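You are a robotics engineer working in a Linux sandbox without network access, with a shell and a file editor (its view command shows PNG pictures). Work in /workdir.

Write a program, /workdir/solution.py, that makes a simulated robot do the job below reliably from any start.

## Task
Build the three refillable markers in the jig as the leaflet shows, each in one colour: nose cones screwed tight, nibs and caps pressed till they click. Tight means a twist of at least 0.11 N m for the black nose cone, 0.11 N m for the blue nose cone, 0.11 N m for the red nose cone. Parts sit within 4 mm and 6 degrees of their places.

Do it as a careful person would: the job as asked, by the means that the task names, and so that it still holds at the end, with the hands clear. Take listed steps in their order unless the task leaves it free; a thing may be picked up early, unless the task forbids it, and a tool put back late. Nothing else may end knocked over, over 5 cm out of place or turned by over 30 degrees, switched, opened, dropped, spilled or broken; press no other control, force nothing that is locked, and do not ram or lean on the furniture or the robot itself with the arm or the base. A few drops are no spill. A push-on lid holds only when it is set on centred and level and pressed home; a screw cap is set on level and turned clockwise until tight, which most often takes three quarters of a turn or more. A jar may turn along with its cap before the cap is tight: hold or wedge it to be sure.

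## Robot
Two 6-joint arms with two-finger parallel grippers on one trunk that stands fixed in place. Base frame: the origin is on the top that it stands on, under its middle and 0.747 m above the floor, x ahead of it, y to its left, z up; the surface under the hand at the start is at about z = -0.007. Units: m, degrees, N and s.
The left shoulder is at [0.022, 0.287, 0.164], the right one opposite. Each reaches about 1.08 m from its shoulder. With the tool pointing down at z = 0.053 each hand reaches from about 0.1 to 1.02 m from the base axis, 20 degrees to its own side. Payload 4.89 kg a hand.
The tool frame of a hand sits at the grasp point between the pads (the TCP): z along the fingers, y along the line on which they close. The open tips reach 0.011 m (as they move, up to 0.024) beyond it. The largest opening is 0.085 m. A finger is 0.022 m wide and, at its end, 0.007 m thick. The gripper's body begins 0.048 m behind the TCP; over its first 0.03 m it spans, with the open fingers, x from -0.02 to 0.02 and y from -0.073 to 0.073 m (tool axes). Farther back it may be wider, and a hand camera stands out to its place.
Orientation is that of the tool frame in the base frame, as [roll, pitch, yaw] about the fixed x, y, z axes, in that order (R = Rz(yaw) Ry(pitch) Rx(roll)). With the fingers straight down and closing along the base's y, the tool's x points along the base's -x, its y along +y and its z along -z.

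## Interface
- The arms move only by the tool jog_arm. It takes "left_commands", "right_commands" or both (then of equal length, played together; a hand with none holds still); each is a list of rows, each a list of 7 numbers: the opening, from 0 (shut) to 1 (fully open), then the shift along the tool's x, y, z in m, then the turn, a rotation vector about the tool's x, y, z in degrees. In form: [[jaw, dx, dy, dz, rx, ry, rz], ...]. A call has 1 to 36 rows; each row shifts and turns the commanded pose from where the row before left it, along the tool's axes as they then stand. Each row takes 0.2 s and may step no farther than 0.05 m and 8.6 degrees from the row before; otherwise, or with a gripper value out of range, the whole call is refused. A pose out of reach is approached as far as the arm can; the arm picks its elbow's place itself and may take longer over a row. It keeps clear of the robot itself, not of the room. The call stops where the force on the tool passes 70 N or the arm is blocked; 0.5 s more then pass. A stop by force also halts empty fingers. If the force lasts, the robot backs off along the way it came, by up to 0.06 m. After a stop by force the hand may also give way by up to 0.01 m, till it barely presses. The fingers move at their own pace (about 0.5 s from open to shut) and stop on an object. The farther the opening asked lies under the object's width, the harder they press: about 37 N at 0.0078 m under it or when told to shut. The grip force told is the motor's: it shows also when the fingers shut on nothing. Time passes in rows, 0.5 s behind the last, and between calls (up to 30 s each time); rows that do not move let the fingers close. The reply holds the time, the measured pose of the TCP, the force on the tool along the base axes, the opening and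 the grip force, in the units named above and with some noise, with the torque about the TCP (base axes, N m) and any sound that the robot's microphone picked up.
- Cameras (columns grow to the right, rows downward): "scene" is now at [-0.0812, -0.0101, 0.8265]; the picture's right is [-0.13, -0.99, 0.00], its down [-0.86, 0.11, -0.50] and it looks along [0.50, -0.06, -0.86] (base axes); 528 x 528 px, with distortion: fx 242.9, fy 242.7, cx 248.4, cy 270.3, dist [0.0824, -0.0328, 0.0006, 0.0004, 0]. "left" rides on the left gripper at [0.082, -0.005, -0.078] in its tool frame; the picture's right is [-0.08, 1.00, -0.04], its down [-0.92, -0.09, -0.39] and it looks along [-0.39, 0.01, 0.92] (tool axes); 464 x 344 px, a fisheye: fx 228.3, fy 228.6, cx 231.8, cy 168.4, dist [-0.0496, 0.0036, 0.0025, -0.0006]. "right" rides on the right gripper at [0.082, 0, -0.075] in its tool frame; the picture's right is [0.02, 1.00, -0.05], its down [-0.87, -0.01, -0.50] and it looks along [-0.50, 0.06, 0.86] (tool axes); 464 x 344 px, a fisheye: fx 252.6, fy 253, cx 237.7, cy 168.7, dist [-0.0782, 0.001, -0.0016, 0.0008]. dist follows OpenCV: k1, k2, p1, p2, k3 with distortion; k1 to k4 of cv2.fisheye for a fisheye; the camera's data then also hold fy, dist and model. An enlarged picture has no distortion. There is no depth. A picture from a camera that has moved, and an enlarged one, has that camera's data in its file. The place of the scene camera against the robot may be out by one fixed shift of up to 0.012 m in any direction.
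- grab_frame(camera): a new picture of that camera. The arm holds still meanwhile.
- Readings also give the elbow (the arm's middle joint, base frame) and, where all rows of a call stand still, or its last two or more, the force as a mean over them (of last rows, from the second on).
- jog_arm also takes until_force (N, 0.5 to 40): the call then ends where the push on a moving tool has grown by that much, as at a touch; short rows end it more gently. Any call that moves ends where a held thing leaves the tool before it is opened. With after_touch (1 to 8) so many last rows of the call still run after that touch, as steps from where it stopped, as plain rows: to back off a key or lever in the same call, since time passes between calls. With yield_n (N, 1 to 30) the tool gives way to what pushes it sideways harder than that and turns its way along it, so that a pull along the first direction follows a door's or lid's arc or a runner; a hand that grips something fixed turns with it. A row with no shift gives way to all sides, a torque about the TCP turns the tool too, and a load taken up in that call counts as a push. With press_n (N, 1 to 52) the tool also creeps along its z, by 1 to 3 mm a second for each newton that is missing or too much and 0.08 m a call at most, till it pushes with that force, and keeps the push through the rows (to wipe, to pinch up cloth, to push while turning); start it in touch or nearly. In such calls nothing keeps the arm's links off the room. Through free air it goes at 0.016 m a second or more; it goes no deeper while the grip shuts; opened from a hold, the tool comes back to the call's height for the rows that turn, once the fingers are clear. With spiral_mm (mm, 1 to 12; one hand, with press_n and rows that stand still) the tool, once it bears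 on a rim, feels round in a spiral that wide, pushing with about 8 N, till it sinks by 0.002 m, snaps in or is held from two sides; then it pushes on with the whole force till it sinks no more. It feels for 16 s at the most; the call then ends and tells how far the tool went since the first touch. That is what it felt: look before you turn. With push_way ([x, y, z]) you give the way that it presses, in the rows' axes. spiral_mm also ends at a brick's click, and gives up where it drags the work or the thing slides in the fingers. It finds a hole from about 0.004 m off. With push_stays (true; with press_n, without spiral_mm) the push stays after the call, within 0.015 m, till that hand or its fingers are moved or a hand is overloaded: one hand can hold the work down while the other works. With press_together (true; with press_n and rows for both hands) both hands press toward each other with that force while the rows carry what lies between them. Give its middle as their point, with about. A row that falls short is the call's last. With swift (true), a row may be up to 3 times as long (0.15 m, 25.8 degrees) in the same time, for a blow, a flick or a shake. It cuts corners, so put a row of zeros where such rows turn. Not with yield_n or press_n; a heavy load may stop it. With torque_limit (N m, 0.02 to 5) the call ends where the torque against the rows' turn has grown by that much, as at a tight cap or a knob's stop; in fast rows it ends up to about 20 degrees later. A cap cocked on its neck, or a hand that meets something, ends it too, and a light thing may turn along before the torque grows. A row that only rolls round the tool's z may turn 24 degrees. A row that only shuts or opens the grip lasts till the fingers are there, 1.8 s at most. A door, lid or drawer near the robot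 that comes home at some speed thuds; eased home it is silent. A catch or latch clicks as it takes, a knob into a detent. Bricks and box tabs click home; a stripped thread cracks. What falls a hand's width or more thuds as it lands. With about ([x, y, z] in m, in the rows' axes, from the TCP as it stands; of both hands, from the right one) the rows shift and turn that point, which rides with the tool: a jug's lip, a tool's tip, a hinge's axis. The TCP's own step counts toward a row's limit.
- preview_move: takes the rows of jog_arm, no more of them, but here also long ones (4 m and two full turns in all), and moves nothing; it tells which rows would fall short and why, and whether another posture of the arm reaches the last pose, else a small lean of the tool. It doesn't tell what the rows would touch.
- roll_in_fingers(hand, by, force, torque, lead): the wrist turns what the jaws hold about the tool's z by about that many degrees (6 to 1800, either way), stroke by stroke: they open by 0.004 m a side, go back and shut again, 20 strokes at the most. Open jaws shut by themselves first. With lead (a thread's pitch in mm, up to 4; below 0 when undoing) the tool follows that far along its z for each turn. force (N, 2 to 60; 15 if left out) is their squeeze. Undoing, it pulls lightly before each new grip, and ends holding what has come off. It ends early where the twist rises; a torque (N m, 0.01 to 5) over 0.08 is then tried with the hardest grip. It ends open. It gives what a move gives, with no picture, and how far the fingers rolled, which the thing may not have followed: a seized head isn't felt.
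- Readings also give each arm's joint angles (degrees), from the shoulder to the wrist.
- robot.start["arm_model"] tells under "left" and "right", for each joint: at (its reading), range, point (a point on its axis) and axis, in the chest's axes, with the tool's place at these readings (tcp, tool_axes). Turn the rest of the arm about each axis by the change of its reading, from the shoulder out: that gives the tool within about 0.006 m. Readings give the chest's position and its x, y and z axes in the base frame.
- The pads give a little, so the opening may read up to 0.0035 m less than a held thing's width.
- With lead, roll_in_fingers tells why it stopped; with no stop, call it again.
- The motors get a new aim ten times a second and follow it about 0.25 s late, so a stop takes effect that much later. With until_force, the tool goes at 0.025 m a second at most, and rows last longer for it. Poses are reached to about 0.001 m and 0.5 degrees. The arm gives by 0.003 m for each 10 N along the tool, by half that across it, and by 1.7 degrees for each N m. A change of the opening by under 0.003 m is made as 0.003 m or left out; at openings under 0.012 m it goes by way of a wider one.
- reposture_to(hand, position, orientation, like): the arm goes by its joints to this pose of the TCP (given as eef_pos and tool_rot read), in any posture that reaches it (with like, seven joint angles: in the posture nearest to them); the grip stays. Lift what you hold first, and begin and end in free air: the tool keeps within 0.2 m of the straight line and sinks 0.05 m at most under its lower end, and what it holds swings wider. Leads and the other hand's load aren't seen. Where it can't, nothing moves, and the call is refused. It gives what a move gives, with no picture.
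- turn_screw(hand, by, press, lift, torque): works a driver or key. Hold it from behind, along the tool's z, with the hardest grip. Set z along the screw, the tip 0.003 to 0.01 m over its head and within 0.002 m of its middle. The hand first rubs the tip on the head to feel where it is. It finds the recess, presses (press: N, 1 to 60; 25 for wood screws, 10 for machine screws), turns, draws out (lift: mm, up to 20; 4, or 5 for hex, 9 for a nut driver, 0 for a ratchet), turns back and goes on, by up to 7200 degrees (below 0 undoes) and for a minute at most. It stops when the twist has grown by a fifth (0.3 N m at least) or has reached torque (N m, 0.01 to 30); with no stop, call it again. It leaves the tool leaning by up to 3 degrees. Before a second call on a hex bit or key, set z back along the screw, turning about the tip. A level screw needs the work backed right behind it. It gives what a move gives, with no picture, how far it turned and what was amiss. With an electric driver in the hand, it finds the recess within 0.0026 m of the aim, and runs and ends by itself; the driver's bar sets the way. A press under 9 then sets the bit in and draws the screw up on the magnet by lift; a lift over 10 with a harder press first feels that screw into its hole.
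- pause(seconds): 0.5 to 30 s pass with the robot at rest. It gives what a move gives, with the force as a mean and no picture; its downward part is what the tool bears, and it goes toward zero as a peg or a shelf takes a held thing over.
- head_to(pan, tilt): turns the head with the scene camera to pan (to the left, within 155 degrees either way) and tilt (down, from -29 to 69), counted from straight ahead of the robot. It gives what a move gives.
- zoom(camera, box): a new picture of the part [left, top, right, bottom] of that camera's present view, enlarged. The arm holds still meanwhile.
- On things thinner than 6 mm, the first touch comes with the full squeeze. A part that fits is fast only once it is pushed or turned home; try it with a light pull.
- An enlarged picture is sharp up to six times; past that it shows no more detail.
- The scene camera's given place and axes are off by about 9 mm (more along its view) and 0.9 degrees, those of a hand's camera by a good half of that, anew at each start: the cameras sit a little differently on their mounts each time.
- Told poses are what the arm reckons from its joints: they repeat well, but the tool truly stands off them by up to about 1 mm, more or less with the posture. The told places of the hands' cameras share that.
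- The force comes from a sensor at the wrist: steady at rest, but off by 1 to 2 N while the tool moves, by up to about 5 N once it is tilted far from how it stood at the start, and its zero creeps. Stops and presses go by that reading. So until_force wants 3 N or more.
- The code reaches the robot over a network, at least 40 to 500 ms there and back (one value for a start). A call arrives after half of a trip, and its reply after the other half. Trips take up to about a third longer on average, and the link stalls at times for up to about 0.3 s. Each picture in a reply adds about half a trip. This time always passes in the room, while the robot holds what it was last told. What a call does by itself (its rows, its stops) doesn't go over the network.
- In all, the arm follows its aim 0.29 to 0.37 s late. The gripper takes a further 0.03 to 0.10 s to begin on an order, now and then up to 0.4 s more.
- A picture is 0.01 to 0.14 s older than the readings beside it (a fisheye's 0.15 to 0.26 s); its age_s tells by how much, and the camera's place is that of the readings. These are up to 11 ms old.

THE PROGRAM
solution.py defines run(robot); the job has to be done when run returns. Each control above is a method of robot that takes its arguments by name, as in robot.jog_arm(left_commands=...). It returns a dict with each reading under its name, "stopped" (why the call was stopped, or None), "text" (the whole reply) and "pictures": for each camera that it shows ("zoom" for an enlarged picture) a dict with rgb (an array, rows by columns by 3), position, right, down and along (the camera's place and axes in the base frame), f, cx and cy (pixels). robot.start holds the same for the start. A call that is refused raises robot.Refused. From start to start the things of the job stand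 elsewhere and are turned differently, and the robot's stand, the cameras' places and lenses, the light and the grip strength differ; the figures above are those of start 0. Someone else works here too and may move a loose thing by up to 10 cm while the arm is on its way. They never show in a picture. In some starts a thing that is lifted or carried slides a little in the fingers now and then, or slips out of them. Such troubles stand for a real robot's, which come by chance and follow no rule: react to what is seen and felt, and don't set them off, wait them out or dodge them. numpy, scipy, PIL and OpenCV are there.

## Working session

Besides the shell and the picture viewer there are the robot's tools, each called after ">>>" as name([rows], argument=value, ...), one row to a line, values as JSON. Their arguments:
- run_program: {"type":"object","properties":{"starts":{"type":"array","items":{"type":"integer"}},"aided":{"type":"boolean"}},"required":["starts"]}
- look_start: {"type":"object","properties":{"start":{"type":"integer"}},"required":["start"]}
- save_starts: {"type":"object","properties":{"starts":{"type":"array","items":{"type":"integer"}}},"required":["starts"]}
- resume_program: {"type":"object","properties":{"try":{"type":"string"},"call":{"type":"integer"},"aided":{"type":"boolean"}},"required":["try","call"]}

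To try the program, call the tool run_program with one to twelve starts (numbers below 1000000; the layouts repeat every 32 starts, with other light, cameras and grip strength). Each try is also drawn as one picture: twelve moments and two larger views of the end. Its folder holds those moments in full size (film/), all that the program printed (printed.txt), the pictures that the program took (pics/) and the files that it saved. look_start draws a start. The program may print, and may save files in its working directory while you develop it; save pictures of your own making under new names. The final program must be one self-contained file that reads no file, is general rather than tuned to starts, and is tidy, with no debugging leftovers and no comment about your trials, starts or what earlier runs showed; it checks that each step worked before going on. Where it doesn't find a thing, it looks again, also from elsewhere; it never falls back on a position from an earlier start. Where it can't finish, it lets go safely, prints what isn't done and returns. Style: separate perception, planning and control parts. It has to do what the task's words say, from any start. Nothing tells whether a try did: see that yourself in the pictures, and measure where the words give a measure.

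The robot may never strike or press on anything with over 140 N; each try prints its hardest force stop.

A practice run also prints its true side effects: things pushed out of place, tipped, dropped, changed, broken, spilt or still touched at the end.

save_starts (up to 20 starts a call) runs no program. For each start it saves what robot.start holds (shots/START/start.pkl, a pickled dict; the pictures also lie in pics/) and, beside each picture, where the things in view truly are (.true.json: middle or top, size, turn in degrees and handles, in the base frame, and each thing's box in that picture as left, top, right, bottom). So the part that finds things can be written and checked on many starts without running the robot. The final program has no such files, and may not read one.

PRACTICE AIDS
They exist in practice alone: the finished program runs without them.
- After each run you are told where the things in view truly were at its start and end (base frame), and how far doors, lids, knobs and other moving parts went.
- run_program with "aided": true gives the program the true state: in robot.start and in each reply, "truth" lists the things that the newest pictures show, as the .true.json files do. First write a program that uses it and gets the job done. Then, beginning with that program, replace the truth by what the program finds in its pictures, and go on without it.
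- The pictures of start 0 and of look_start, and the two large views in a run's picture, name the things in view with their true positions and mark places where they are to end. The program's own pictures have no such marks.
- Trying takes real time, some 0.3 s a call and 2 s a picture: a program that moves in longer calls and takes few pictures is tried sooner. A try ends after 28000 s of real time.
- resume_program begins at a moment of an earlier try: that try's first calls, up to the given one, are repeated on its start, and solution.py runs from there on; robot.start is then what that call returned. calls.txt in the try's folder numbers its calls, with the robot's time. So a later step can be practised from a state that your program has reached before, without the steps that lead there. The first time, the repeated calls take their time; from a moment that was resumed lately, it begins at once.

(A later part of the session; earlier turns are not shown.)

```bash
cd /workdir && wc -l src/*.py dev/*.py && cat src/a_geometry.py
```

```text
   536 src/a_geometry.py
    67 src/b1_pictures.py
   189 src/b2_fit.py
   172 src/b3_search.py
   122 src/c1_routes.py
   206 src/c2_plans.py
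   193 src/d_control.py
   245 src/e1_scout.py
   283 src/e2_builder.py
    26 dev/an8.py
    14 dev/an8b.py
    69 dev/base.py
    40 dev/cal0.py
    82 dev/dbg.py
    21 dev/e1.py
    10 dev/e10.py
    11 dev/e11.py
    22 dev/e12.py
    29 dev/e13.py
    17 dev/e14.py
    19 dev/e15.py
    41 dev/e2.py
    32 dev/e3.py
    25 dev/e4.py
    14 dev/e5.py
    11 dev/e6.py
    23 dev/e7.py
    21 dev/e8.py
    20 dev/e9.py
     7 dev/ed.py
    62 dev/lib.py
    81 dev/mock.py
    20 dev/ortho.py
    90 dev/x0.py
    82 dev/x1.py
  2902 total
"""Builds three refillable markers in their jig, in the order of the leaflet:
barrels, ink cartridges, nose cones (screwed tight), nibs and caps (pressed till they click).

Parts of this file: geometry and models, perception, planning, control, and the job itself.
Lengths are in metres and angles in degrees, in the robot's base frame unless said otherwise.
"""
import itertools
from dataclasses import dataclass, field, replace
from functools import lru_cache

import cv2
import numpy as np
from scipy import ndimage
from scipy.optimize import least_squares, linear_sum_assignment
from scipy.spatial.transform import Rotation

HANDS = ("left", "right")
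OTHER = {"left": "right", "right": "left"}
COLOURS = ("black", "blue", "red")
X, Y, UP = np.eye(3)
DOWN = np.diag([-1.0, 1.0, -1.0])  # the tool's axes with the fingers straight down


class Trouble(Exception):
    """A step did not work out; it may be tried again."""


# ======================================================================================
# Geometry and models
# ======================================================================================

def norm(v):
    return np.linalg.norm(v, axis=-1)


def unit(v):
    v = np.asarray(v, float)
    return v / np.maximum(norm(v), 1e-12)[..., None]


def turn(axis, degrees):
    """Rotation matrix (or a stack of them) about an axis."""
    x, y, z = unit(axis)
    k = np.array([[0, -z, y], [z, 0, -x], [-y, x, 0]])
    a = np.radians(degrees)[..., None, None]
    return np.eye(3) + np.sin(a) * k + (1 - np.cos(a)) * (k @ k)


def turn_by(vector):
    return Rotation.from_rotvec(vector).as_matrix()


def angle_between(a, b):
    return np.degrees(np.arccos(np.clip(np.sum(unit(a) * unit(b), -1), -1, 1)))


def turn_onto(a, b):
    """The smallest rotation that takes direction a to direction b."""
    axis = np.cross(a, b)
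    return turn(axis if norm(axis) > 1e-9 else axes_about(a)[:, 0], angle_between(a, b))


def axes_about(z):
    """Axes with the given z, whose x is level."""
    x = np.cross(UP, z)
    x = unit(x) if norm(x) > 1e-6 else X
    return np.column_stack([x, np.cross(z, x), z])


def direction(heading, elevation=0.0):
    h, e = np.radians(heading), np.radians(elevation)
    return np.array([np.cos(h) * np.cos(e), np.sin(h) * np.cos(e), np.sin(e)])


def heading_of(v):
    return np.degrees(np.arctan2(v[1], v[0]))


def wrap(degrees):
    return (degrees + 180.0) % 360.0 - 180.0


def pose(position, axes):
    t = np.eye(4)
    t[:3, :3], t[:3, 3] = axes, position
    return t


def shifted(t, shift):
    return pose(t[:3, 3] + shift, t[:3, :3])


def apply(t, points):
    return np.asarray(points) @ t[:3, :3].T + t[:3, 3]


def distance_between(a, b):
    """How far two poses are apart, and by how many degrees they differ."""
    return norm(a[:3, 3] - b[:3, 3]), np.degrees(Rotation.from_matrix(a[:3, :3].T @ b[:3, :3]).magnitude())


def nudge(twist, about):
    """The motion that shifts by twist[:3] and turns by the rotation vector twist[3:] about a point."""
    axes = turn_by(twist[3:])
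    return pose(about + twist[:3] - axes @ about, axes)


def tool_axes(heading, tilt=0.0):
    """Fingers down, then tilted so that they point toward the heading; the camera trails."""
    return turn(UP, heading) @ turn(Y, -tilt) @ DOWN


@dataclass(eq=False)
class Solid:
    """A box, or a cylinder about its z; its surface is grown by `skin`."""
    name: str
    centre: np.ndarray
    axes: np.ndarray
    half: np.ndarray
    round: bool = False
    skin: float = 0.0

    def distance(self, points):
        p = np.abs((points - self.centre) @ self.axes)
        if self.round:
            d = [np.hypot(p[..., 0], p[..., 1]) - self.half[0], p[..., 2] - self.half[2]]
        else:
            d = [p[..., i] - self.half[i] for i in range(3)]
        outside = np.sqrt(sum(np.maximum(c, 0) ** 2 for c in d))
        return outside + np.minimum(np.maximum.reduce(d), 0) - self.skin

    def blocks(self, eye, points):
        """Whether the solid stands between the eye and each point (n, 3)."""
        start, way = (eye - self.centre) @ self.axes, (points - eye) @ self.axes + 1e-12
        half = self.half + self.skin
        enter, leave = (-np.sign(way) * half - start) / way, (np.sign(way) * half - start) / way
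        if self.round:
            square = np.sum(way[:, :2] ** 2, 1)
            nearest = -(way[:, :2] @ start[:2]) / square
            inside = np.sqrt(np.maximum(nearest ** 2 - (start[:2] @ start[:2] - half[0] ** 2) / square, 0))
            enter[:, :2], leave[:, :2] = (nearest - inside)[:, None], (nearest + inside)[:, None]
        return np.maximum(enter.max(1), 0) < np.minimum(leave.min(1), 1)


def box(name, frame, low, high):
    low, high = np.asarray(low, float), np.asarray(high, float)
    return Solid(name, apply(frame, (low + high) / 2), frame[:3, :3], np.abs(high - low) / 2)


def cylinder(name, a, b, radius, skin=0.0):
    a, b = np.asarray(a, float), np.asarray(b, float)
    half = np.array([radius, radius, norm(b - a) / 2])
    return Solid(name, (a + b) / 2, axes_about(unit(b - a)), half, True, skin)


def capsule(name, a, b, radius):
    return cylinder(name, a, b, 0.0, radius)


def gap_to(solids, points, radii=0.0, enough=0.05):
    """Least distance, up to `enough`, of each set of balls (..., n, 3) from the solids."""
    flat = points.reshape(-1, points.shape[-2], 3)
    middle = (flat.min(1) + flat.max(1)) / 2
    reach = (norm(flat - middle[:, None]) + radii).max(1)
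    gap = np.full(len(flat), float(enough))
    for solid in solids:
        near = solid.distance(middle) - reach < gap
        if near.any():
            gap[near] = np.minimum(gap[near], (solid.distance(flat[near]) - radii).min(1))
    return gap.reshape(points.shape[:-2])


# Outlines of the parts at scale 1, as (height, radius) in millimetres from the foot up.
PROFILES = {
    "barrel": [(0, 12.1), (0.7, 12.7), (44, 12.7), (44.1, 13.1), (89, 13.1), (90, 11.3), (100, 11.3)],
    "cartridge": [(0, 7.4), (0.7, 8), (107.3, 8), (108, 7.4)],
    "cone": [(0, 14.1), (0.9, 14.9), (23, 14.9), (23.8, 14.4), (26.9, 14.3), (27, 10.4), (39.6, 10.4), (40, 10)],
    "nib": [(0, 4.1), (1, 5), (25.5, 5), (28.5, 4.6), (31.5, 3.6), (34, 1.3)],
    "cap": [(0, 13.7), (0.4, 14), (39.6, 14), (41, 12.6)],
    "dot": [(0, 6.7), (0.01, 6.7)],  # the colour dot in front of each hole of the jig
}
CONVEX_PIECES = {"barrel": (slice(0, 3), slice(3, 5), slice(5, 7)), "cone": (slice(0, 5), slice(5, 8))}


@dataclass(frozen=True, eq=False)
class Part:
    """A turned part of a marker: `foot` is the middle of its lower end, `axis` points to its upper."""
    kind: str
    colour: str
    scale: float
    foot: np.ndarray
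    axis: np.ndarray

    @property
    def name(self):
        return f"{self.colour} {self.kind}"

    @property
    def profile(self):
        return np.array(PROFILES[self.kind]) * self.scale / 1000

    @property
    def length(self):
        return self.profile[-1, 0]

    @property
    def radius(self):
        return self.profile[:, 1].max()

    @property
    def centre(self):
        return self.at(self.length / 2)

    @property
    def top(self):
        return self.at(self.length)

    @property
    def lean(self):
        return angle_between(self.axis, UP)

    def at(self, height):
        return self.foot + np.multiply.outer(height, self.axis)

    def placed(self, centre, axis):
        return replace(self, foot=centre - axis * self.length / 2, axis=axis)

    def moved(self, t):
        return replace(self, foot=apply(t, self.foot), axis=t[:3, :3] @ self.axis)

    def solids(self):
        if self.kind != "cone":
            return [cylinder(self.name, self.foot, self.top, self.radius)]
        shoulder, neck = self.profile[5]
        return [cylinder(self.name, self.foot, self.at(shoulder), self.radius),
                cylinder(self.name, self.foot, self.top, neck)]

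    def surface(self):
        """Points spread over the part's side."""
        ring = turn(self.axis, np.arange(0, 360, 30)) @ axes_about(self.axis)[:, 0] * self.radius
        heights = np.linspace(0, self.length, int(self.length / 0.012) + 2)
        return (self.at(heights)[:, None] + ring).reshape(-1, 3)


def solids_of(parts):
    return [solid for part in parts for solid in part.solids()]


@dataclass(frozen=True)
class Step:
    """How one kind of part goes in. Sizes are in millimetres at scale 1; heights count from the barrel's foot."""
    entry: float  # the top of what is there before it
    caught: float  # with its foot below this, the part is in and may be let go
    seat: float  # the height of its foot when it is home
    holds: tuple  # how far above its foot it may be held, best first
    slants: tuple  # angles between the fingers and its axis, best first


STEPS = {  # in the order of the leaflet
    "barrel": Step(34, 4, 0, (57, 52, 62, 68), (55, 62, 48, 70, 80)),
    "cartridge": Step(100.8, 96.5, 5.2, (88, 70, 55), (55, 65, 45, 80)),
    "cone": Step(113.3, 99, 90.2, (17, 12, 23, 6), (62, 70, 54, 80, 88)),
    "nib": Step(130.2, 125, 116.4, (27.5, 24, 19), (80, 75, 85, 90)),
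    "cap": Step(150.6, 125, 117.4, (23, 18, 30, 36), (62, 70, 54, 80, 88)),
}


@dataclass(frozen=True, eq=False)
class Jig:
    """`frame` is at the middle of the jig's underside, with y along its holes; `colours` go with rising y."""
    frame: np.ndarray
    scale: float
    colours: tuple

    HEIGHT, PITCH, DOT_X, HOLE_X, FLOOR = 0.042, 0.08, -0.024, 0.005, 0.008

    @classmethod
    def under(cls, dots, colours):
        """The jig that has these three dots, which are on the side toward the robot."""
        if np.cross(dots[2] - dots[0], UP) @ dots[1] < 0:
            dots, colours = dots[::-1], colours[::-1]
        scale, axes = norm(dots[2] - dots[0]) / (2 * cls.PITCH), turn(UP, heading_of(dots[2] - dots[0]) - 90)
        return cls(pose(np.mean(dots, 0) - axes @ [cls.DOT_X, 0, cls.HEIGHT] * scale, axes), scale, tuple(colours))

    def point(self, colour, x, z):
        return apply(self.frame, self.scale * np.array([x, self.PITCH * (self.colours.index(colour) - 1), z]))

    def floor(self, colour):
        return self.point(colour, self.HOLE_X, self.FLOOR)

    @property
    def dots(self):
        return [Part("dot", c, self.scale, self.point(c, self.DOT_X, self.HEIGHT), UP) for c in self.colours]

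    def moved(self, t):
        return replace(self, frame=t @ self.frame)

    def solids(self):
        return [box("jig", self.frame, *self.scale * np.array([(-0.035, -0.115, 0), (0.035, 0.115, self.HEIGHT)]))]


@dataclass(frozen=True, eq=False)
class Board:
    """The parts board with its racks; `frame` is on its top, under the jig's middle. Sizes are in millimetres."""
    frame: np.ndarray
    scale: float

    LOW, HIGH = (-180, -380, -9), (140, 380, 0)
    SLOTS = (190, 255, 320)
    CRADLE_X, CRADLE_Z, RACK_X, RACK_FLOOR = -106, 20, 49, 4

    def point(self, x, y, z):
        return apply(self.frame, np.array([x, y, z]) * self.scale / 1000)

    def box(self, name, low, high):
        return box(name, self.frame, *np.array([low, high]) * self.scale / 1000)

    @property
    def table(self):
        return self.point(*self.LOW)[2]

    def beyond_edge(self, points):
        return self.box("", (*self.LOW[:2], -1e4), (*self.HIGH[:2], 1e4)).distance(points)

    def levels_near(self, point):
        """The heights of what a thing near this place may lie on."""
        beyond = self.beyond_edge(point)
        return [self.frame[2, 3]] * int(beyond < 0.015) + [self.table] * int(beyond > -0.015)

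    def racks(self):
        cradles = [self.box("cradle", (x - 3.5, y - 17.5, 0), (x + 3.5, y + 17.5, 19))
                   for x in (self.CRADLE_X - 30, self.CRADLE_X + 30) for y in self.SLOTS]
        return cradles + [self.box("rack", (32, 168, 0), (66, 342, 34)), self.box("rack", (-35, -336, 0), (-8, -174, 16))]

    def bounds(self):
        """The ground, and the walls behind and to the right of the work."""
        return [self.box("table", (-2000, -2000, -200), (2000, 2000, self.LOW[2])), self.box("board", self.LOW, self.HIGH),
                box("wall", self.frame, (0.375, -2, 0), (1, 2, 2)), box("wall", self.frame, (-2, -1.5, 0), (1, -0.725, 2))]


LEAFLET_FACE = pose((-0.0965, 0, 0.004), turn(Y, 30))  # from the middle of its foot; the face is an A3 sheet


def leaflet_solids(frame):
    return [box("leaflet", frame @ LEAFLET_FACE, (-0.002, -0.213, -0.004), (0.006, 0.213, 0.305)),
            box("leaflet", frame, (-0.097, -0.213, 0), (0.1, 0.213, 0.004)),
            box("leaflet", frame, (0.02, -0.06, 0), (0.1, 0.06, 0.2))]


FULL_OPENING = 0.085
PAD_HALF_WIDTH = 0.011
PAD_LENGTH = 0.0375


def tip_reach(opening):
    """How far the finger tips stand beyond the TCP; the fingers swing on parallel links."""
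    return np.sqrt(0.0575 ** 2 - (opening / 2 - 0.0055) ** 2) - 0.0332


def between(a, b, step):
    a, b = np.asarray(a, float), np.asarray(b, float)
    return np.linspace(a, b, int(np.ceil(norm((b - a)[:3]) / step)) + 1)


def finger_joints(opening):
    """(y, z) of a finger's inner knuckle, outer knuckle and outer elbow in the tool frame."""
    h, tip = opening / 2, tip_reach(opening)
    return (h + 0.0075, tip - 0.046), (h + 0.026, tip - 0.053), (0.059 + 0.24 * h, -0.068 - 0.6 * h)


@lru_cache(maxsize=None)
def hand_balls(opening_mm):
    """The fingers, and the rest of the hand, as balls (x, y, z, radius) in the tool frame."""
    opening = opening_mm / 1000
    h, tip, w = opening / 2, tip_reach(opening), PAD_HALF_WIDTH
    inner, outer, elbow = finger_joints(opening)
    finger = [between((0, y, tip, 0), (w, y, tip, 0), 0.004) for y in (h, h + 0.0075)]
    finger += [between((w, y, tip - 0.004, 0), (w, y, tip - PAD_LENGTH, 0), 0.005) for y in (h, h + 0.0075)]
    finger += [between((x * 0.008, h + 0.0135, tip - 0.006, 0), (x * 0.0135, h + 0.031, tip - 0.049, 0), 0.006)
               for x in (0, 1)]
    finger += [between((0.005, *joint, 0.0068), (x, *joint, 0.0068), 0.009)
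               for joint, x in ((inner, 0.0135), (outer, 0.009))]
    links = [between((0.007, *outer, 0.009), (0.007, *elbow, 0.009), 0.01)[1:],
             between((0.012, *inner, 0.009), (0.012, 0.013, -0.08, 0.009), 0.012)[1:]]
    body = [(0, 0.012, -0.07, 0.023), (0, -0.012, -0.07, 0.023), (0, 0.023, -0.09, 0.024), (0, -0.023, -0.09, 0.024),
            (0, 0, -0.125, 0.043), (0, 0, -0.15, 0.042), (0, 0, -0.18, 0.042),
            (-0.04, 0, -0.1, 0.024), (-0.04, 0, -0.118, 0.024), (0.055, 0, -0.122, 0.014), (0.085, 0, -0.104, 0.03)]
    mirrors = [np.array([sx, sy, 1, 1]) for sx in (1, -1) for sy in (1, -1)]
    finger, links = (np.unique(np.vstack([np.vstack(p) * m for m in mirrors]) + 0.0, axis=0) for p in (finger, links))
    return finger, np.vstack([links, body])


def hand_solids(tool, opening):
    """The hand as boxes and cylinders: what it hides from a camera, and what the other arm avoids."""
    h, tip, w = opening / 2, tip_reach(opening), PAD_HALF_WIDTH
    inner, outer, elbow = finger_joints(opening)
    solids = [box("hand", tool, (-0.02, -0.03, -0.105), (0.02, 0.03, -0.05)),
              box("hand", tool, (-0.02, -0.044, -0.105), (0.02, 0.044, -0.07)),
              box("hand", tool, (-0.054, -0.018, -0.13), (0, 0.018, -0.086)),
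              cylinder("hand", *apply(tool, [(0, 0, -0.102), (0, 0, -0.2)]), 0.039),
              capsule("camera", *apply(tool, [(0.06, 0, -0.118), (0.086, 0, -0.104)]), 0.026)]
    for s in (1, -1):
        solids += [box("finger", tool, (-w, s * h, tip - 0.04), (w, s * (h + 0.0075), tip)),
                   box("finger", tool, (-0.009, s * h, tip - 0.045), (0.009, s * (h + 0.0135), tip - 0.006))]
        for a, b, wide in ((inner, outer, 0.0135), (outer, elbow, 0.0135), (inner, (0.013, -0.08), 0.0195),
                           (elbow, (0.03, -0.088), 0.008)):
            a, b = np.array([0, s * a[0], a[1]]), np.array([0, s * b[0], b[1]])
            along = unit(b - a)
            frame = tool @ pose(a, np.column_stack([X, np.cross(along, X), along]))
            solids.append(box("finger", frame, (-wide, -0.007, -0.007), (wide, 0.007, norm(b - a) + 0.007)))
    return solids


POST = [cylinder("post", (0, 0, -0.02), (0, 0, 0.09), 0.056),
        box("post", np.eye(4), (-0.13, -0.028, 0.075), (0.075, 0.028, 0.12)),
        capsule("post", (-0.005, 0, 0.1), (-0.14, 0, 0.8), 0.03),
        capsule("post", (-0.15, 0, 0.85), (-0.11, 0, 0.85), 0.08)]


class ArmModel:
    """Kinematics of one arm. A posture is the TCP's place with the wrist's pitch, swing and roll."""
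    SWING_RANGE = (-52.0, 72.0)  # from the hand lying beside the forearm to the wrist nearly straight

    def __init__(self, model, chest):
        point, axis = np.array(model["point"]), np.array(model["axis"])
        side = axis[1]
        in_plane = lambda v: norm(v - (v @ side) * side)
        self.base = point[0] + chest
        self.upper, self.fore = in_plane(point[3] - point[1]), in_plane(point[4] - point[3])
        self.shoulder_offset, self.fore_offset, self.offset = (point[[1, 3, 5]] - point[0]) @ side
        self.link = abs((point[6] - point[5]) @ axis[5])
        self.hand = abs((np.array(model["tcp"]) - point[5]) @ axis[6])
        self.range = np.array(model["range"])[[0, 1, 3, 4, 6]] + [6, -6]

    def posture(self, tools):
        """Postures (n, 6) for tool poses (n, 4, 4)."""
        tools = np.reshape(tools, (-1, 4, 4))
        wrist = tools[:, :3, 3] - self.hand * tools[:, :3, 2] - self.base
        heading = np.arctan2(wrist[:, 1], wrist[:, 0]) - np.arcsin(np.clip(self.offset / norm(wrist[:, :2]), -1, 1))
        m = turn(UP, -np.degrees(heading)) @ tools[:, :3, :3] @ DOWN
        angles = [np.arctan2(m[:, 0, 2], m[:, 2, 2]), -np.arcsin(np.clip(m[:, 1, 2], -1, 1)),
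                  np.arctan2(m[:, 1, 0], m[:, 1, 1])]
        return np.column_stack([tools[:, :3, 3], *np.degrees(angles)])

    def solve(self, postures):
        """For postures (n, 6): the tool poses, the links' ends, and the degrees left to the joints' limits."""
        postures = np.reshape(postures, (-1, 6))
        place, (pitch, swing, roll) = postures[:, :3] - self.base, postures[:, 3:].T
        pitched = turn(Y, pitch)
        swung = pitched @ turn(X, swing)
        hand = pitched[:, :, 0] * self.link - swung[:, :, 2] * self.hand + Y * self.offset
        ahead = np.sqrt(np.maximum(norm(place[:, :2]) ** 2 - hand[:, 1] ** 2, 0))
        heading = np.degrees(np.arctan2(place[:, 1], place[:, 0]) - np.arctan2(hand[:, 1], ahead))
        r, z = ahead - hand[:, 0], place[:, 2] - hand[:, 2]
        bend = np.arccos(np.clip((r * r + z * z - self.upper ** 2 - self.fore ** 2) / (2 * self.upper * self.fore), -1, 1))
        lean = np.arctan2(r, z) - np.arctan2(self.fore * np.sin(bend), self.upper + self.fore * np.cos(bend))
        joints = np.column_stack([heading, np.degrees(lean), np.degrees(bend), np.degrees(lean + bend) - pitch, roll])
        slack = np.minimum(joints - self.range[:, 0], self.range[:, 1] - joints).min(1)
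        outward = swing * np.sign(self.offset)
        slack = np.minimum.reduce([slack, outward - self.SWING_RANGE[0], self.SWING_RANGE[1] - outward,
                                   np.degrees(bend) - 20])
        slack[np.minimum(ahead, r + self.link * pitched[:, 0, 0]) < 0.06] = -90
        frame = turn(UP, heading)
        out, side = frame[:, :, 0], frame[:, :, 1]
        tools = np.tile(np.eye(4), (len(postures), 1, 1))
        tools[:, :3, :3], tools[:, :3, 3] = frame @ swung @ turn(UP, roll) @ DOWN, postures[:, :3]
        base = np.broadcast_to(self.base, out.shape)
        elbow = base + self.upper * (out * np.sin(lean)[:, None] + UP * np.cos(lean)[:, None])
        wrist = base + out * r[:, None] + UP * z[:, None]
        link, along = (frame @ pitched)[:, :, 0], tools[:, :3, 2]
        second = wrist + side * self.offset
        third = second + link * self.link
        inward = side * np.sign(self.offset)
        upper, fore = side * self.shoulder_offset, side * self.fore_offset
        ends = [(base - UP * 0.16, base + UP * 0.02), (base, base + upper + inward * 0.02),
                (base + upper, elbow + upper), (elbow + upper + inward * 0.02, elbow + inward * 0.015),
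                (elbow + fore, wrist + fore), (wrist - inward * 0.025, second), (second - link * 0.025, third),
                (third - along * 0.025, third + along * 0.06)]
        return tools, np.array(ends).transpose(2, 0, 1, 3), slack

    RADII = (0.068, 0.068, 0.054, 0.065, 0.044, 0.046, 0.046, 0.046)

    def foot_solids(self):
        foot = pose((*self.base[:2], 0), np.eye(3))
        return [box("arm's foot", foot, (-0.101, -0.101, -0.03), (0.101, 0.101, 0.002)),
                cylinder("arm's foot", foot[:3, 3], foot[:3, 3] + UP * 0.02, 0.078),
                cylinder("arm's foot", foot[:3, 3], foot[:3, 3] + UP * 0.07, 0.063)]

    def link_solids(self, tool):
        ends = self.solve(self.posture(tool))[1][0]
        return [capsule("arm", a, b, radius) for (a, b), radius in zip(ends, self.RADII)]

    def link_balls(self, ends, links):
        """Balls that fill the given links: their middles (n, m, 3) and radii (m)."""
        counts = (4, 4, 12, 4, 12, 5, 4, 3)
        middles = [np.linspace(ends[:, i, 0], ends[:, i, 1], counts[i], axis=1) for i in links]
        return np.concatenate(middles, 1), np.concatenate([[self.RADII[i]] * counts[i] for i in links])

    def self_gap(self, ends, points, radii, links):
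        """Least distance of balls (n, m, 3) from the given links of the same postures."""
        gaps = []
        for i in links:
            a, d = ends[:, i, :1], ends[:, i, 1:] - ends[:, i, :1]
            share = np.clip(np.sum((points - a) * d, -1) / np.sum(d * d, -1), 0, 1)
            gaps.append((norm(points - a - share[..., None] * d) - radii).min(1) - self.RADII[i])
        return np.min(gaps, 0)


class Bench:
    """What is known of the things on the table. Room that has not been looked at yet counts as taken."""

    def __init__(self, arms):
        self.stand = POST + [solid for arm in arms for solid in arm.foot_solids()]
        self.unseen = [box("unseen", np.eye(4), (-2, -2, -1), (2, 2, 0.07))]
        self.leaflet = [box("leaflet", np.eye(4), (0.3, -2, -1), (2, 2, 0.29))]
        self.cloths = []
        self.jig = self.board = None
        self.loose = {}  # the parts that are neither held nor built in, by name
        self.markers = {colour: [] for colour in COLOURS}  # the parts in the jig, from the barrel up

    def solids(self, without=()):
        parts = [*self.loose.values(), *itertools.chain(*self.markers.values())]
        solids = self.stand + self.unseen + self.leaflet + self.cloths + solids_of(parts)
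        if self.board is not None:
            solids += self.board.bounds() + self.board.racks() + self.jig.solids()
        return [solid for solid in solids if solid.name not in without]

    def hiders(self, parts=()):
        """What may hide these parts from a camera."""
        return self.solids(["unseen", "table", "board", "wall", "cloth", *(part.name for part in parts)])

    def in_marker(self, kind, colour, height):
        """The part in line with its marker, with its foot at a height as in STEPS."""
        marker, scale = self.markers[colour], self.jig.scale
        foot, axis = (marker[0].foot, marker[0].axis) if marker else (self.jig.floor(colour), UP)
        return Part(kind, colour, scale, foot + axis * height * scale / 1000, axis)
```

```bash
cd /workdir && cat src/c1_routes.py src/c2_plans.py
```

```text
# ======================================================================================
# Planning
# ======================================================================================

POSTURE_METRIC = np.array([1, 1, 1, 0.004, 0.004, 0.002])  # metres that the hand sweeps for each unit
TRAVEL_GAP = 0.015


@dataclass
class Space:
    """The room that one arm has, with its fingers at one opening, maybe holding a part (tool frame)."""
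    arm: ArmModel
    solids: list
    opening: float
    held: Part = None

    def finger_gap(self, tools):
        return self._gap(tools, hand_balls(round(self.opening * 1000))[0])

    def held_gap(self, tools):
        points = self.held.surface()
        return self._gap(tools, np.column_stack([points, np.zeros(len(points))]))

    def body_gap(self, postures):
        """The room to spare for the arm and the hand's body; below 0 also if a joint is at its limit."""
        tools, ends, slack = self.arm.solve(postures)
        gap = np.where(slack < 0, -1.0, 1.0)
        fine = slack >= 0
        if fine.any():
            tools, ends = tools[fine], ends[fine]
            body = hand_balls(round(self.opening * 1000))[1]
            hand = np.vstack([body[-11:], [(0, 0, 0, 0.03 + self.opening / 2), (0, 0, -0.06, 0.07)]])
            wrist, wrist_radii = self.arm.link_balls(ends, (5, 6, 7))
            gap[fine] = np.minimum.reduce([
                self._gap(tools, body) - 0.002,
                gap_to(self.solids, wrist, wrist_radii) - 0.008,
                gap_to(self.solids, *self.arm.link_balls(ends, (1,))) - 0.004,
                gap_to(self.solids, *self.arm.link_balls(ends, (2, 3, 4))) - 0.008,
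                self.arm.self_gap(ends, self._placed(tools, hand), hand[:, 3], (0, 1, 2, 3, 4)) - 0.01,
                self.arm.self_gap(ends, wrist, wrist_radii, (0, 1, 2)) - 0.005])
        return gap

    def gap(self, postures):
        gap = self.body_gap(postures)
        if (gap >= 0).any():
            tools = self.arm.solve(postures)[0]
            gap = np.minimum(gap, self.finger_gap(tools))
            if self.held is not None:
                gap = np.minimum(gap, self.held_gap(tools))
        return gap

    def gap_at(self, tools):
        return self.gap(self.arm.posture(tools))

    @staticmethod
    def _placed(tools, balls):
        return balls[:, :3] @ tools[:, :3, :3].transpose(0, 2, 1) + tools[:, None, :3, 3]

    def _gap(self, tools, balls):
        return gap_to(self.solids, self._placed(np.reshape(tools, (-1, 4, 4)), balls), balls[:, 3])


def posture_distance(a, b):
    return norm((a - b) * POSTURE_METRIC)


def find_route(space, start, goal):
    """Postures that lead from one tool pose to another without touching anything, or None."""
    start, goal = space.arm.posture([start, goal])
    end_gaps = space.gap([start, goal])
    if end_gaps[1] < -0.001:
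        return None

    def free(a, b, wanted=TRAVEL_GAP):
        path = np.linspace(a, b, int(posture_distance(a, b) / 0.012) + 2)
        needed = np.full(len(path), wanted)
        for end, gap in zip((start, goal), end_gaps):
            away = posture_distance(path, end)
            eased = min(gap, gap / 2) - 0.001 + 0.1 * away if gap > -0.5 else np.where(away < 0.08, -2, wanted)
            needed = np.minimum(needed, eased)
        return all((space.gap(path[i::4]) >= needed[i::4]).all() for i in (1, 3, 2, 0) if i < len(path))

    def raised(posture, height):
        return np.r_[posture[:2], max(posture[2], height), posture[3:]]

    for height in (0, 0.12, 0.17, 0.22, 0.28, 0.36):
        route = [start, raised(start, height), raised(goal, height), goal]
        if all(free(route[i], route[i + 1]) for i in (1, 0, 2)):
            return route
    for wanted in (TRAVEL_GAP, TRAVEL_GAP / 3):
        route = grow_trees(start, goal, lambda a, b: free(a, b, wanted))
        if route:
            return route
    return None


def grow_trees(start, goal, free):
    """Two random trees of postures grow toward each other; the route found is then cut short."""
    random = np.random.default_rng(1)
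    low = np.minimum(start, goal) - [0.12, 0.15, 0.02, 30, 30, 40]
    high = np.maximum(start, goal) + [0.15, 0.15, 0.2, 30, 30, 40]
    trees = [[[start]], [[goal]]]
    for attempt in range(300):
        tree, other = trees[attempt % 2], trees[1 - attempt % 2]
        aim = random.uniform(low, high)
        branch = min(tree, key=lambda b: posture_distance(b[-1], aim))
        share = min(1, random.uniform(0.03, 0.25) / posture_distance(branch[-1], aim))
        new = branch[-1] + share * (aim - branch[-1])
        if not free(branch[-1], new):
            continue
        tree.append(branch + [new])
        twig = min(other, key=lambda b: posture_distance(b[-1], new))
        if free(new, twig[-1]):
            route = (tree[-1] + twig[::-1])[::-1 if attempt % 2 else 1]
            short = [0]
            while short[-1] < len(route) - 1:
                at = short[-1]
                short.append(next(i for i in range(len(route) - 1, at, -1) if i == at + 1 or free(route[at], route[i])))
            return [route[i] for i in short]
    return None


def ease(space, tools, start, rise, gap):
    """The cost of each pose for the arm and the hand's body: little room, a joint near its limit, a long way."""
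    postures = space.arm.posture(tools)
    gaps, slack = space.body_gap(postures), space.arm.solve(postures)[2]
    fine = gaps > gap
    if rise and fine.any():
        gaps[fine] = np.minimum(gaps[fine], space.gap(postures[fine] + np.r_[UP * rise, 0, 0, 0]) + gap)
    costs = np.clip(1 - gaps / 0.015, 0, 1) + np.clip(1 - slack / 15, 0, 1) + 0.6 * posture_distance(postures, start)
    return np.where(gaps > gap, costs, np.inf)


def view_pose(mount, point, heading, tilt, distance, off=25):
    """The tool pose from which the hand's camera sees a point, `off` degrees from the fingers' way toward them."""
    axes = tool_axes(heading, tilt)
    return pose(point - axes @ (mount[:3, 3] + turn(Y, -off) @ UP * distance), axes)


def apart(ways, taken):
    """The cost of looking from directions that are close to one already taken."""
    return np.clip(50 - angle_between(ways, taken), 0, None) / 15


def plan_view(space, mount, start, tools, costs, points, hiders, gap=0.012):
    """Of the given tool poses, the best one to see the points from: (cost, tool)."""
    costs = costs + posture_distance(space.arm.posture(tools), start)
    costs[space.gap_at(tools) < gap] = np.inf
    best = (np.inf, None)
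    for i in np.argsort(costs):
        if costs[i] >= best[0]:
            break
        eye = apply(tools[i], mount[:3, 3])
        own = space.arm.link_solids(tools[i]) + [s for s in hand_solids(tools[i], space.opening) if s.name == "finger"]
        own += [] if space.held is None else space.held.moved(tools[i]).solids()
        hidden = np.any([solid.blocks(eye, points) for solid in hiders + own], 0).mean()
        best = min(best, (costs[i] + 8 * hidden, tools[i]), key=lambda view: view[0])
    return best


HOVER = 0.035
GRIP_DEPTH = 0.006  # how far the finger tips go past the point on the axis at which a part is held


@dataclass(frozen=True, eq=False)
class Grasp:
    tool: np.ndarray
    width: float  # of the part between the pads
    opening: float
    cost: float
    lay_at: np.ndarray = None  # where the tool lays the part down, if it is only to be moved


def grasps_at(part, point, along, across, width, cost):
    """Grasps round a point, wide and narrow, with the finger tips just clear of what the part rests on."""
    axes = np.column_stack([np.cross(across, along), across, along])
    ground = min(part.foot[2], part.top[2]) - part.radius * norm(part.axis[:2])
    for margin in (0.006, 0.0035, 0.002):
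        corner = PAD_HALF_WIDTH * abs(axes[2, 0]) + (width / 2 + margin + 0.0075) * abs(across[2])
        depth = min(GRIP_DEPTH, (point[2] - ground - 0.0008 - corner) / max(-along[2], 0.1))
        if depth > 0.0005:
            yield Grasp(pose(point + along * (depth - tip_reach(width)), axes), width, width + 2 * margin, cost)


def side_grasps(part, holds, slants):
    """Grasps across a part. With a small slant the hand comes from its top end."""
    if abs(part.axis[2]) > 0.8:
        sides = [(0, side) for side in turn(part.axis, np.arange(0, 360, 20)) @ axes_about(part.axis)[:, 0]]
        slants = (0, 25) if part.axis[2] > 0 else (130, 120)
    else:
        sides = [(abs(lean) / 8, turn(part.axis, lean) @ axes_about(part.axis)[:, 1]) for lean in (0, 12, -12)]
    for (i, hold), (j, slant), (cost, side), way in itertools.product(enumerate(holds), enumerate(slants), sides, (1, -1)):
        across = np.cross(part.axis, side)
        camera_below = way < 0 < slant
        yield from grasps_at(part, part.at(hold * part.scale / 1000), -turn(across, slant) @ part.axis, way * across,
                             2 * part.radius, cost + 0.5 * i + 0.3 * j + 0.6 * camera_below)


def any_grasps(part):
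    """Grasps that will do to move a part elsewhere: anywhere across it, or by its ends."""
    length = PROFILES[part.kind][-1][0]
    holds = (13, 5, 22) if part.kind == "cone" else length * np.array([0.45, 0.25, 0.7, 0.05])
    grasps = list(side_grasps(part, holds, (90, 78, 102, 65, 115)))
    if length < 50 and abs(part.axis[2]) < 0.35:
        beside, above, _ = axes_about(part.axis).T
        for off, lean, way in itertools.product((0, 0.004, -0.004, 0.007, -0.007), (0, 12, -12, 25, -25), (1, -1)):
            grasps += grasps_at(part, part.centre + beside * off, -turn(part.axis, lean) @ above, way * part.axis,
                                part.length, 1 + abs(off) / 0.007 + abs(lean) / 30)
    return grasps


def ranked(space, grasps, start):
    """The grasps that there is room for, best first."""
    found = []
    for opening in {grasp.opening for grasp in grasps}:
        some = [grasp for grasp in grasps if grasp.opening == opening]
        tools, room = np.array([grasp.tool for grasp in some]), replace(space, opening=opening)
        things = replace(room, solids=[solid for solid in space.solids if solid.name not in ("table", "board")])
        gaps = np.min([things.finger_gap([shifted(tool, UP * rise) for tool in tools]) for rise in (0, HOVER / 2)], 0)
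        costs = ease(room, tools, start, HOVER, 0.001)
        costs[(gaps < 0.0007) | (room.finger_gap(tools) < -0.0005)] = np.inf
        for grasp, cost, gap in zip(some, costs, gaps):
            play = min(gap, (grasp.opening - grasp.width) / 2, 0.005)
            found += [replace(grasp, cost=grasp.cost + cost + 4 * (1 - play / 0.005) ** 2)] * bool(cost < np.inf)
    return sorted(found, key=lambda grasp: grasp.cost)


def setting_poses(held, target):
    """The tool poses that bring a held part to the target, one for each turn about its axis."""
    turns = turn(target.axis, np.arange(0, 360, 10)) @ turn_onto(held.axis, target.axis)
    return np.array([pose(target.foot - axes @ held.foot, axes) for axes in turns])


def plan_setting(space, bench, held, start):
    """How to hold a part as it goes into its marker: (cost, the tool pose with the part at the entry)."""
    step = STEPS[held.kind]
    entry, caught, seat = (setting_poses(held, bench.in_marker(held.kind, held.colour, height))
                           for height in (step.entry, step.caught - 2, step.seat))
    space = replace(space, opening=2 * held.radius + 0.01, held=None)
    costs = np.where(space.finger_gap(caught) > 0.001, 0, np.inf)
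    deepest = caught if held.kind == "cartridge" else seat
    costs += ease(space, deepest, start, entry[0, 2, 3] - deepest[0, 2, 3] + 0.025, 0.003)
    return costs.min(), entry[costs.argmin()]


def plan_building(space, bench, part, start):
    """The best grasp with which the arm can put a loose part into its marker, or None."""
    step, best, tried = STEPS[part.kind], None, set()
    for grasp in ranked(space, list(side_grasps(part, step.holds, step.slants)), start):
        held = part.moved(np.linalg.inv(grasp.tool))
        manner = tuple(np.rint(np.r_[held.foot / 0.002, held.axis / 0.05]))
        if best is not None and grasp.cost > best.cost or held.axis[2] > 0.1 or manner in tried:
            continue
        tried.add(manner)
        cost = grasp.cost + plan_setting(space, bench, held, space.arm.posture(grasp.tool))[0]
        if cost < (np.inf if best is None else best.cost):
            best = replace(grasp, cost=cost)
    return best


def laying_pose(held, target):
    """The tool pose that lays a held part down as the target lies, with the hand above it."""
    def axes(axis, above):
        across = unit(np.cross(axis, above))
        return np.column_stack([axis, across, np.cross(axis, across)])

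    turned = axes(target.axis, UP) @ axes(held.axis, -UP).T
    return pose(target.foot - turned @ held.foot, turned)


def free_places(bench, part):
    """Places to lay a part down, best first: empty cradles, then open ground. Each comes as the ways to lie there."""
    others = solids_of(other for other in bench.loose.values() if other.name != part.name)
    if part.kind == "barrel":
        yield [way for way in racked(part.kind, part.colour, bench.board) if gap_to(others, way.surface()) > 0.01]
    spots = np.array([bench.board.point(x, y, 0) for x in range(-140, 101, 20) for y in range(-340, 341, 20)])
    room = gap_to(bench.hiders([part]) + bench.cloths, spots[:, None] + UP * 0.01, part.length / 2, 0.04)
    costs = norm(spots - part.centre) + 0.5 * norm(spots - bench.jig.frame[:3, 3]) - 15 * room
    costs[room < 0.012] = np.inf
    for _ in range(6):
        if costs.min() < np.inf:
            spot = spots[costs.argmin()]
            costs[norm(spots - spot) < 0.07] = np.inf
            yield [part.placed(spot + UP * part.radius, direction(heading)) for heading in range(0, 360, 30)]


def plan_moving(space, bench, part, start, judge):
    """The best way to lay a part down in a better place, or None. `judge` gives the cost of going on from there."""
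    grasps, best = ranked(space, any_grasps(part), start), None
    for grasp in grasps[::max(1, len(grasps) // 4)]:
        held, room = part.moved(np.linalg.inv(grasp.tool)), replace(space, opening=grasp.opening)
        for targets in filter(None, free_places(bench, part)):
            tools = np.array([laying_pose(held, target) for target in targets])
            costs = grasp.cost + ease(room, tools, space.arm.posture(grasp.tool), HOVER, 0.004)
            costs[room.finger_gap(tools) < -0.0005] = np.inf
            for i in np.argsort(costs):
                least = np.inf if best is None else best.cost
                cost = costs[i] + judge(targets[i]) if costs[i] < least else np.inf
                if cost < least:
                    best = replace(grasp, cost=cost, lay_at=tools[i])
            if best is not None and best.cost < grasp.cost + 3.5:
                break
        if best is not None:
            break
    return best


def brought_to(tool, held, target):
    """The pose nearest to `tool` with which the held part is where the target is."""
    axes = turn_onto(held.moved(tool).axis, target.axis) @ tool[:3, :3]
    return pose(target.foot - axes @ held.foot, axes)


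def waiting_poses(entry):
    """Poses beside and above a marker's entry from which the camera may see past the held part, with their costs."""
    side = unit(entry[:3, 1] * [1, 1, 0])
    shifts = np.array([np.cross(UP, side) * ahead + side * aside + UP * up for ahead in (0, 0.035, -0.035, 0.065, -0.065)
                       for aside in (0, 0.04, -0.04) for up in (0.015, 0.035)])
    return np.array([shifted(entry, shift) for shift in shifts]), 8 * norm(shifts)


def free_depth(space, tool, most):
    """How far the fingers can go straight down from a pose without touching anything."""
    depths = np.arange(0, most, 0.001)
    touching = space.finger_gap([shifted(tool, -UP * depth) for depth in depths]) < 0.0005
    return depths[max(touching.argmax() - 1, 0)] if touching.any() else most
```

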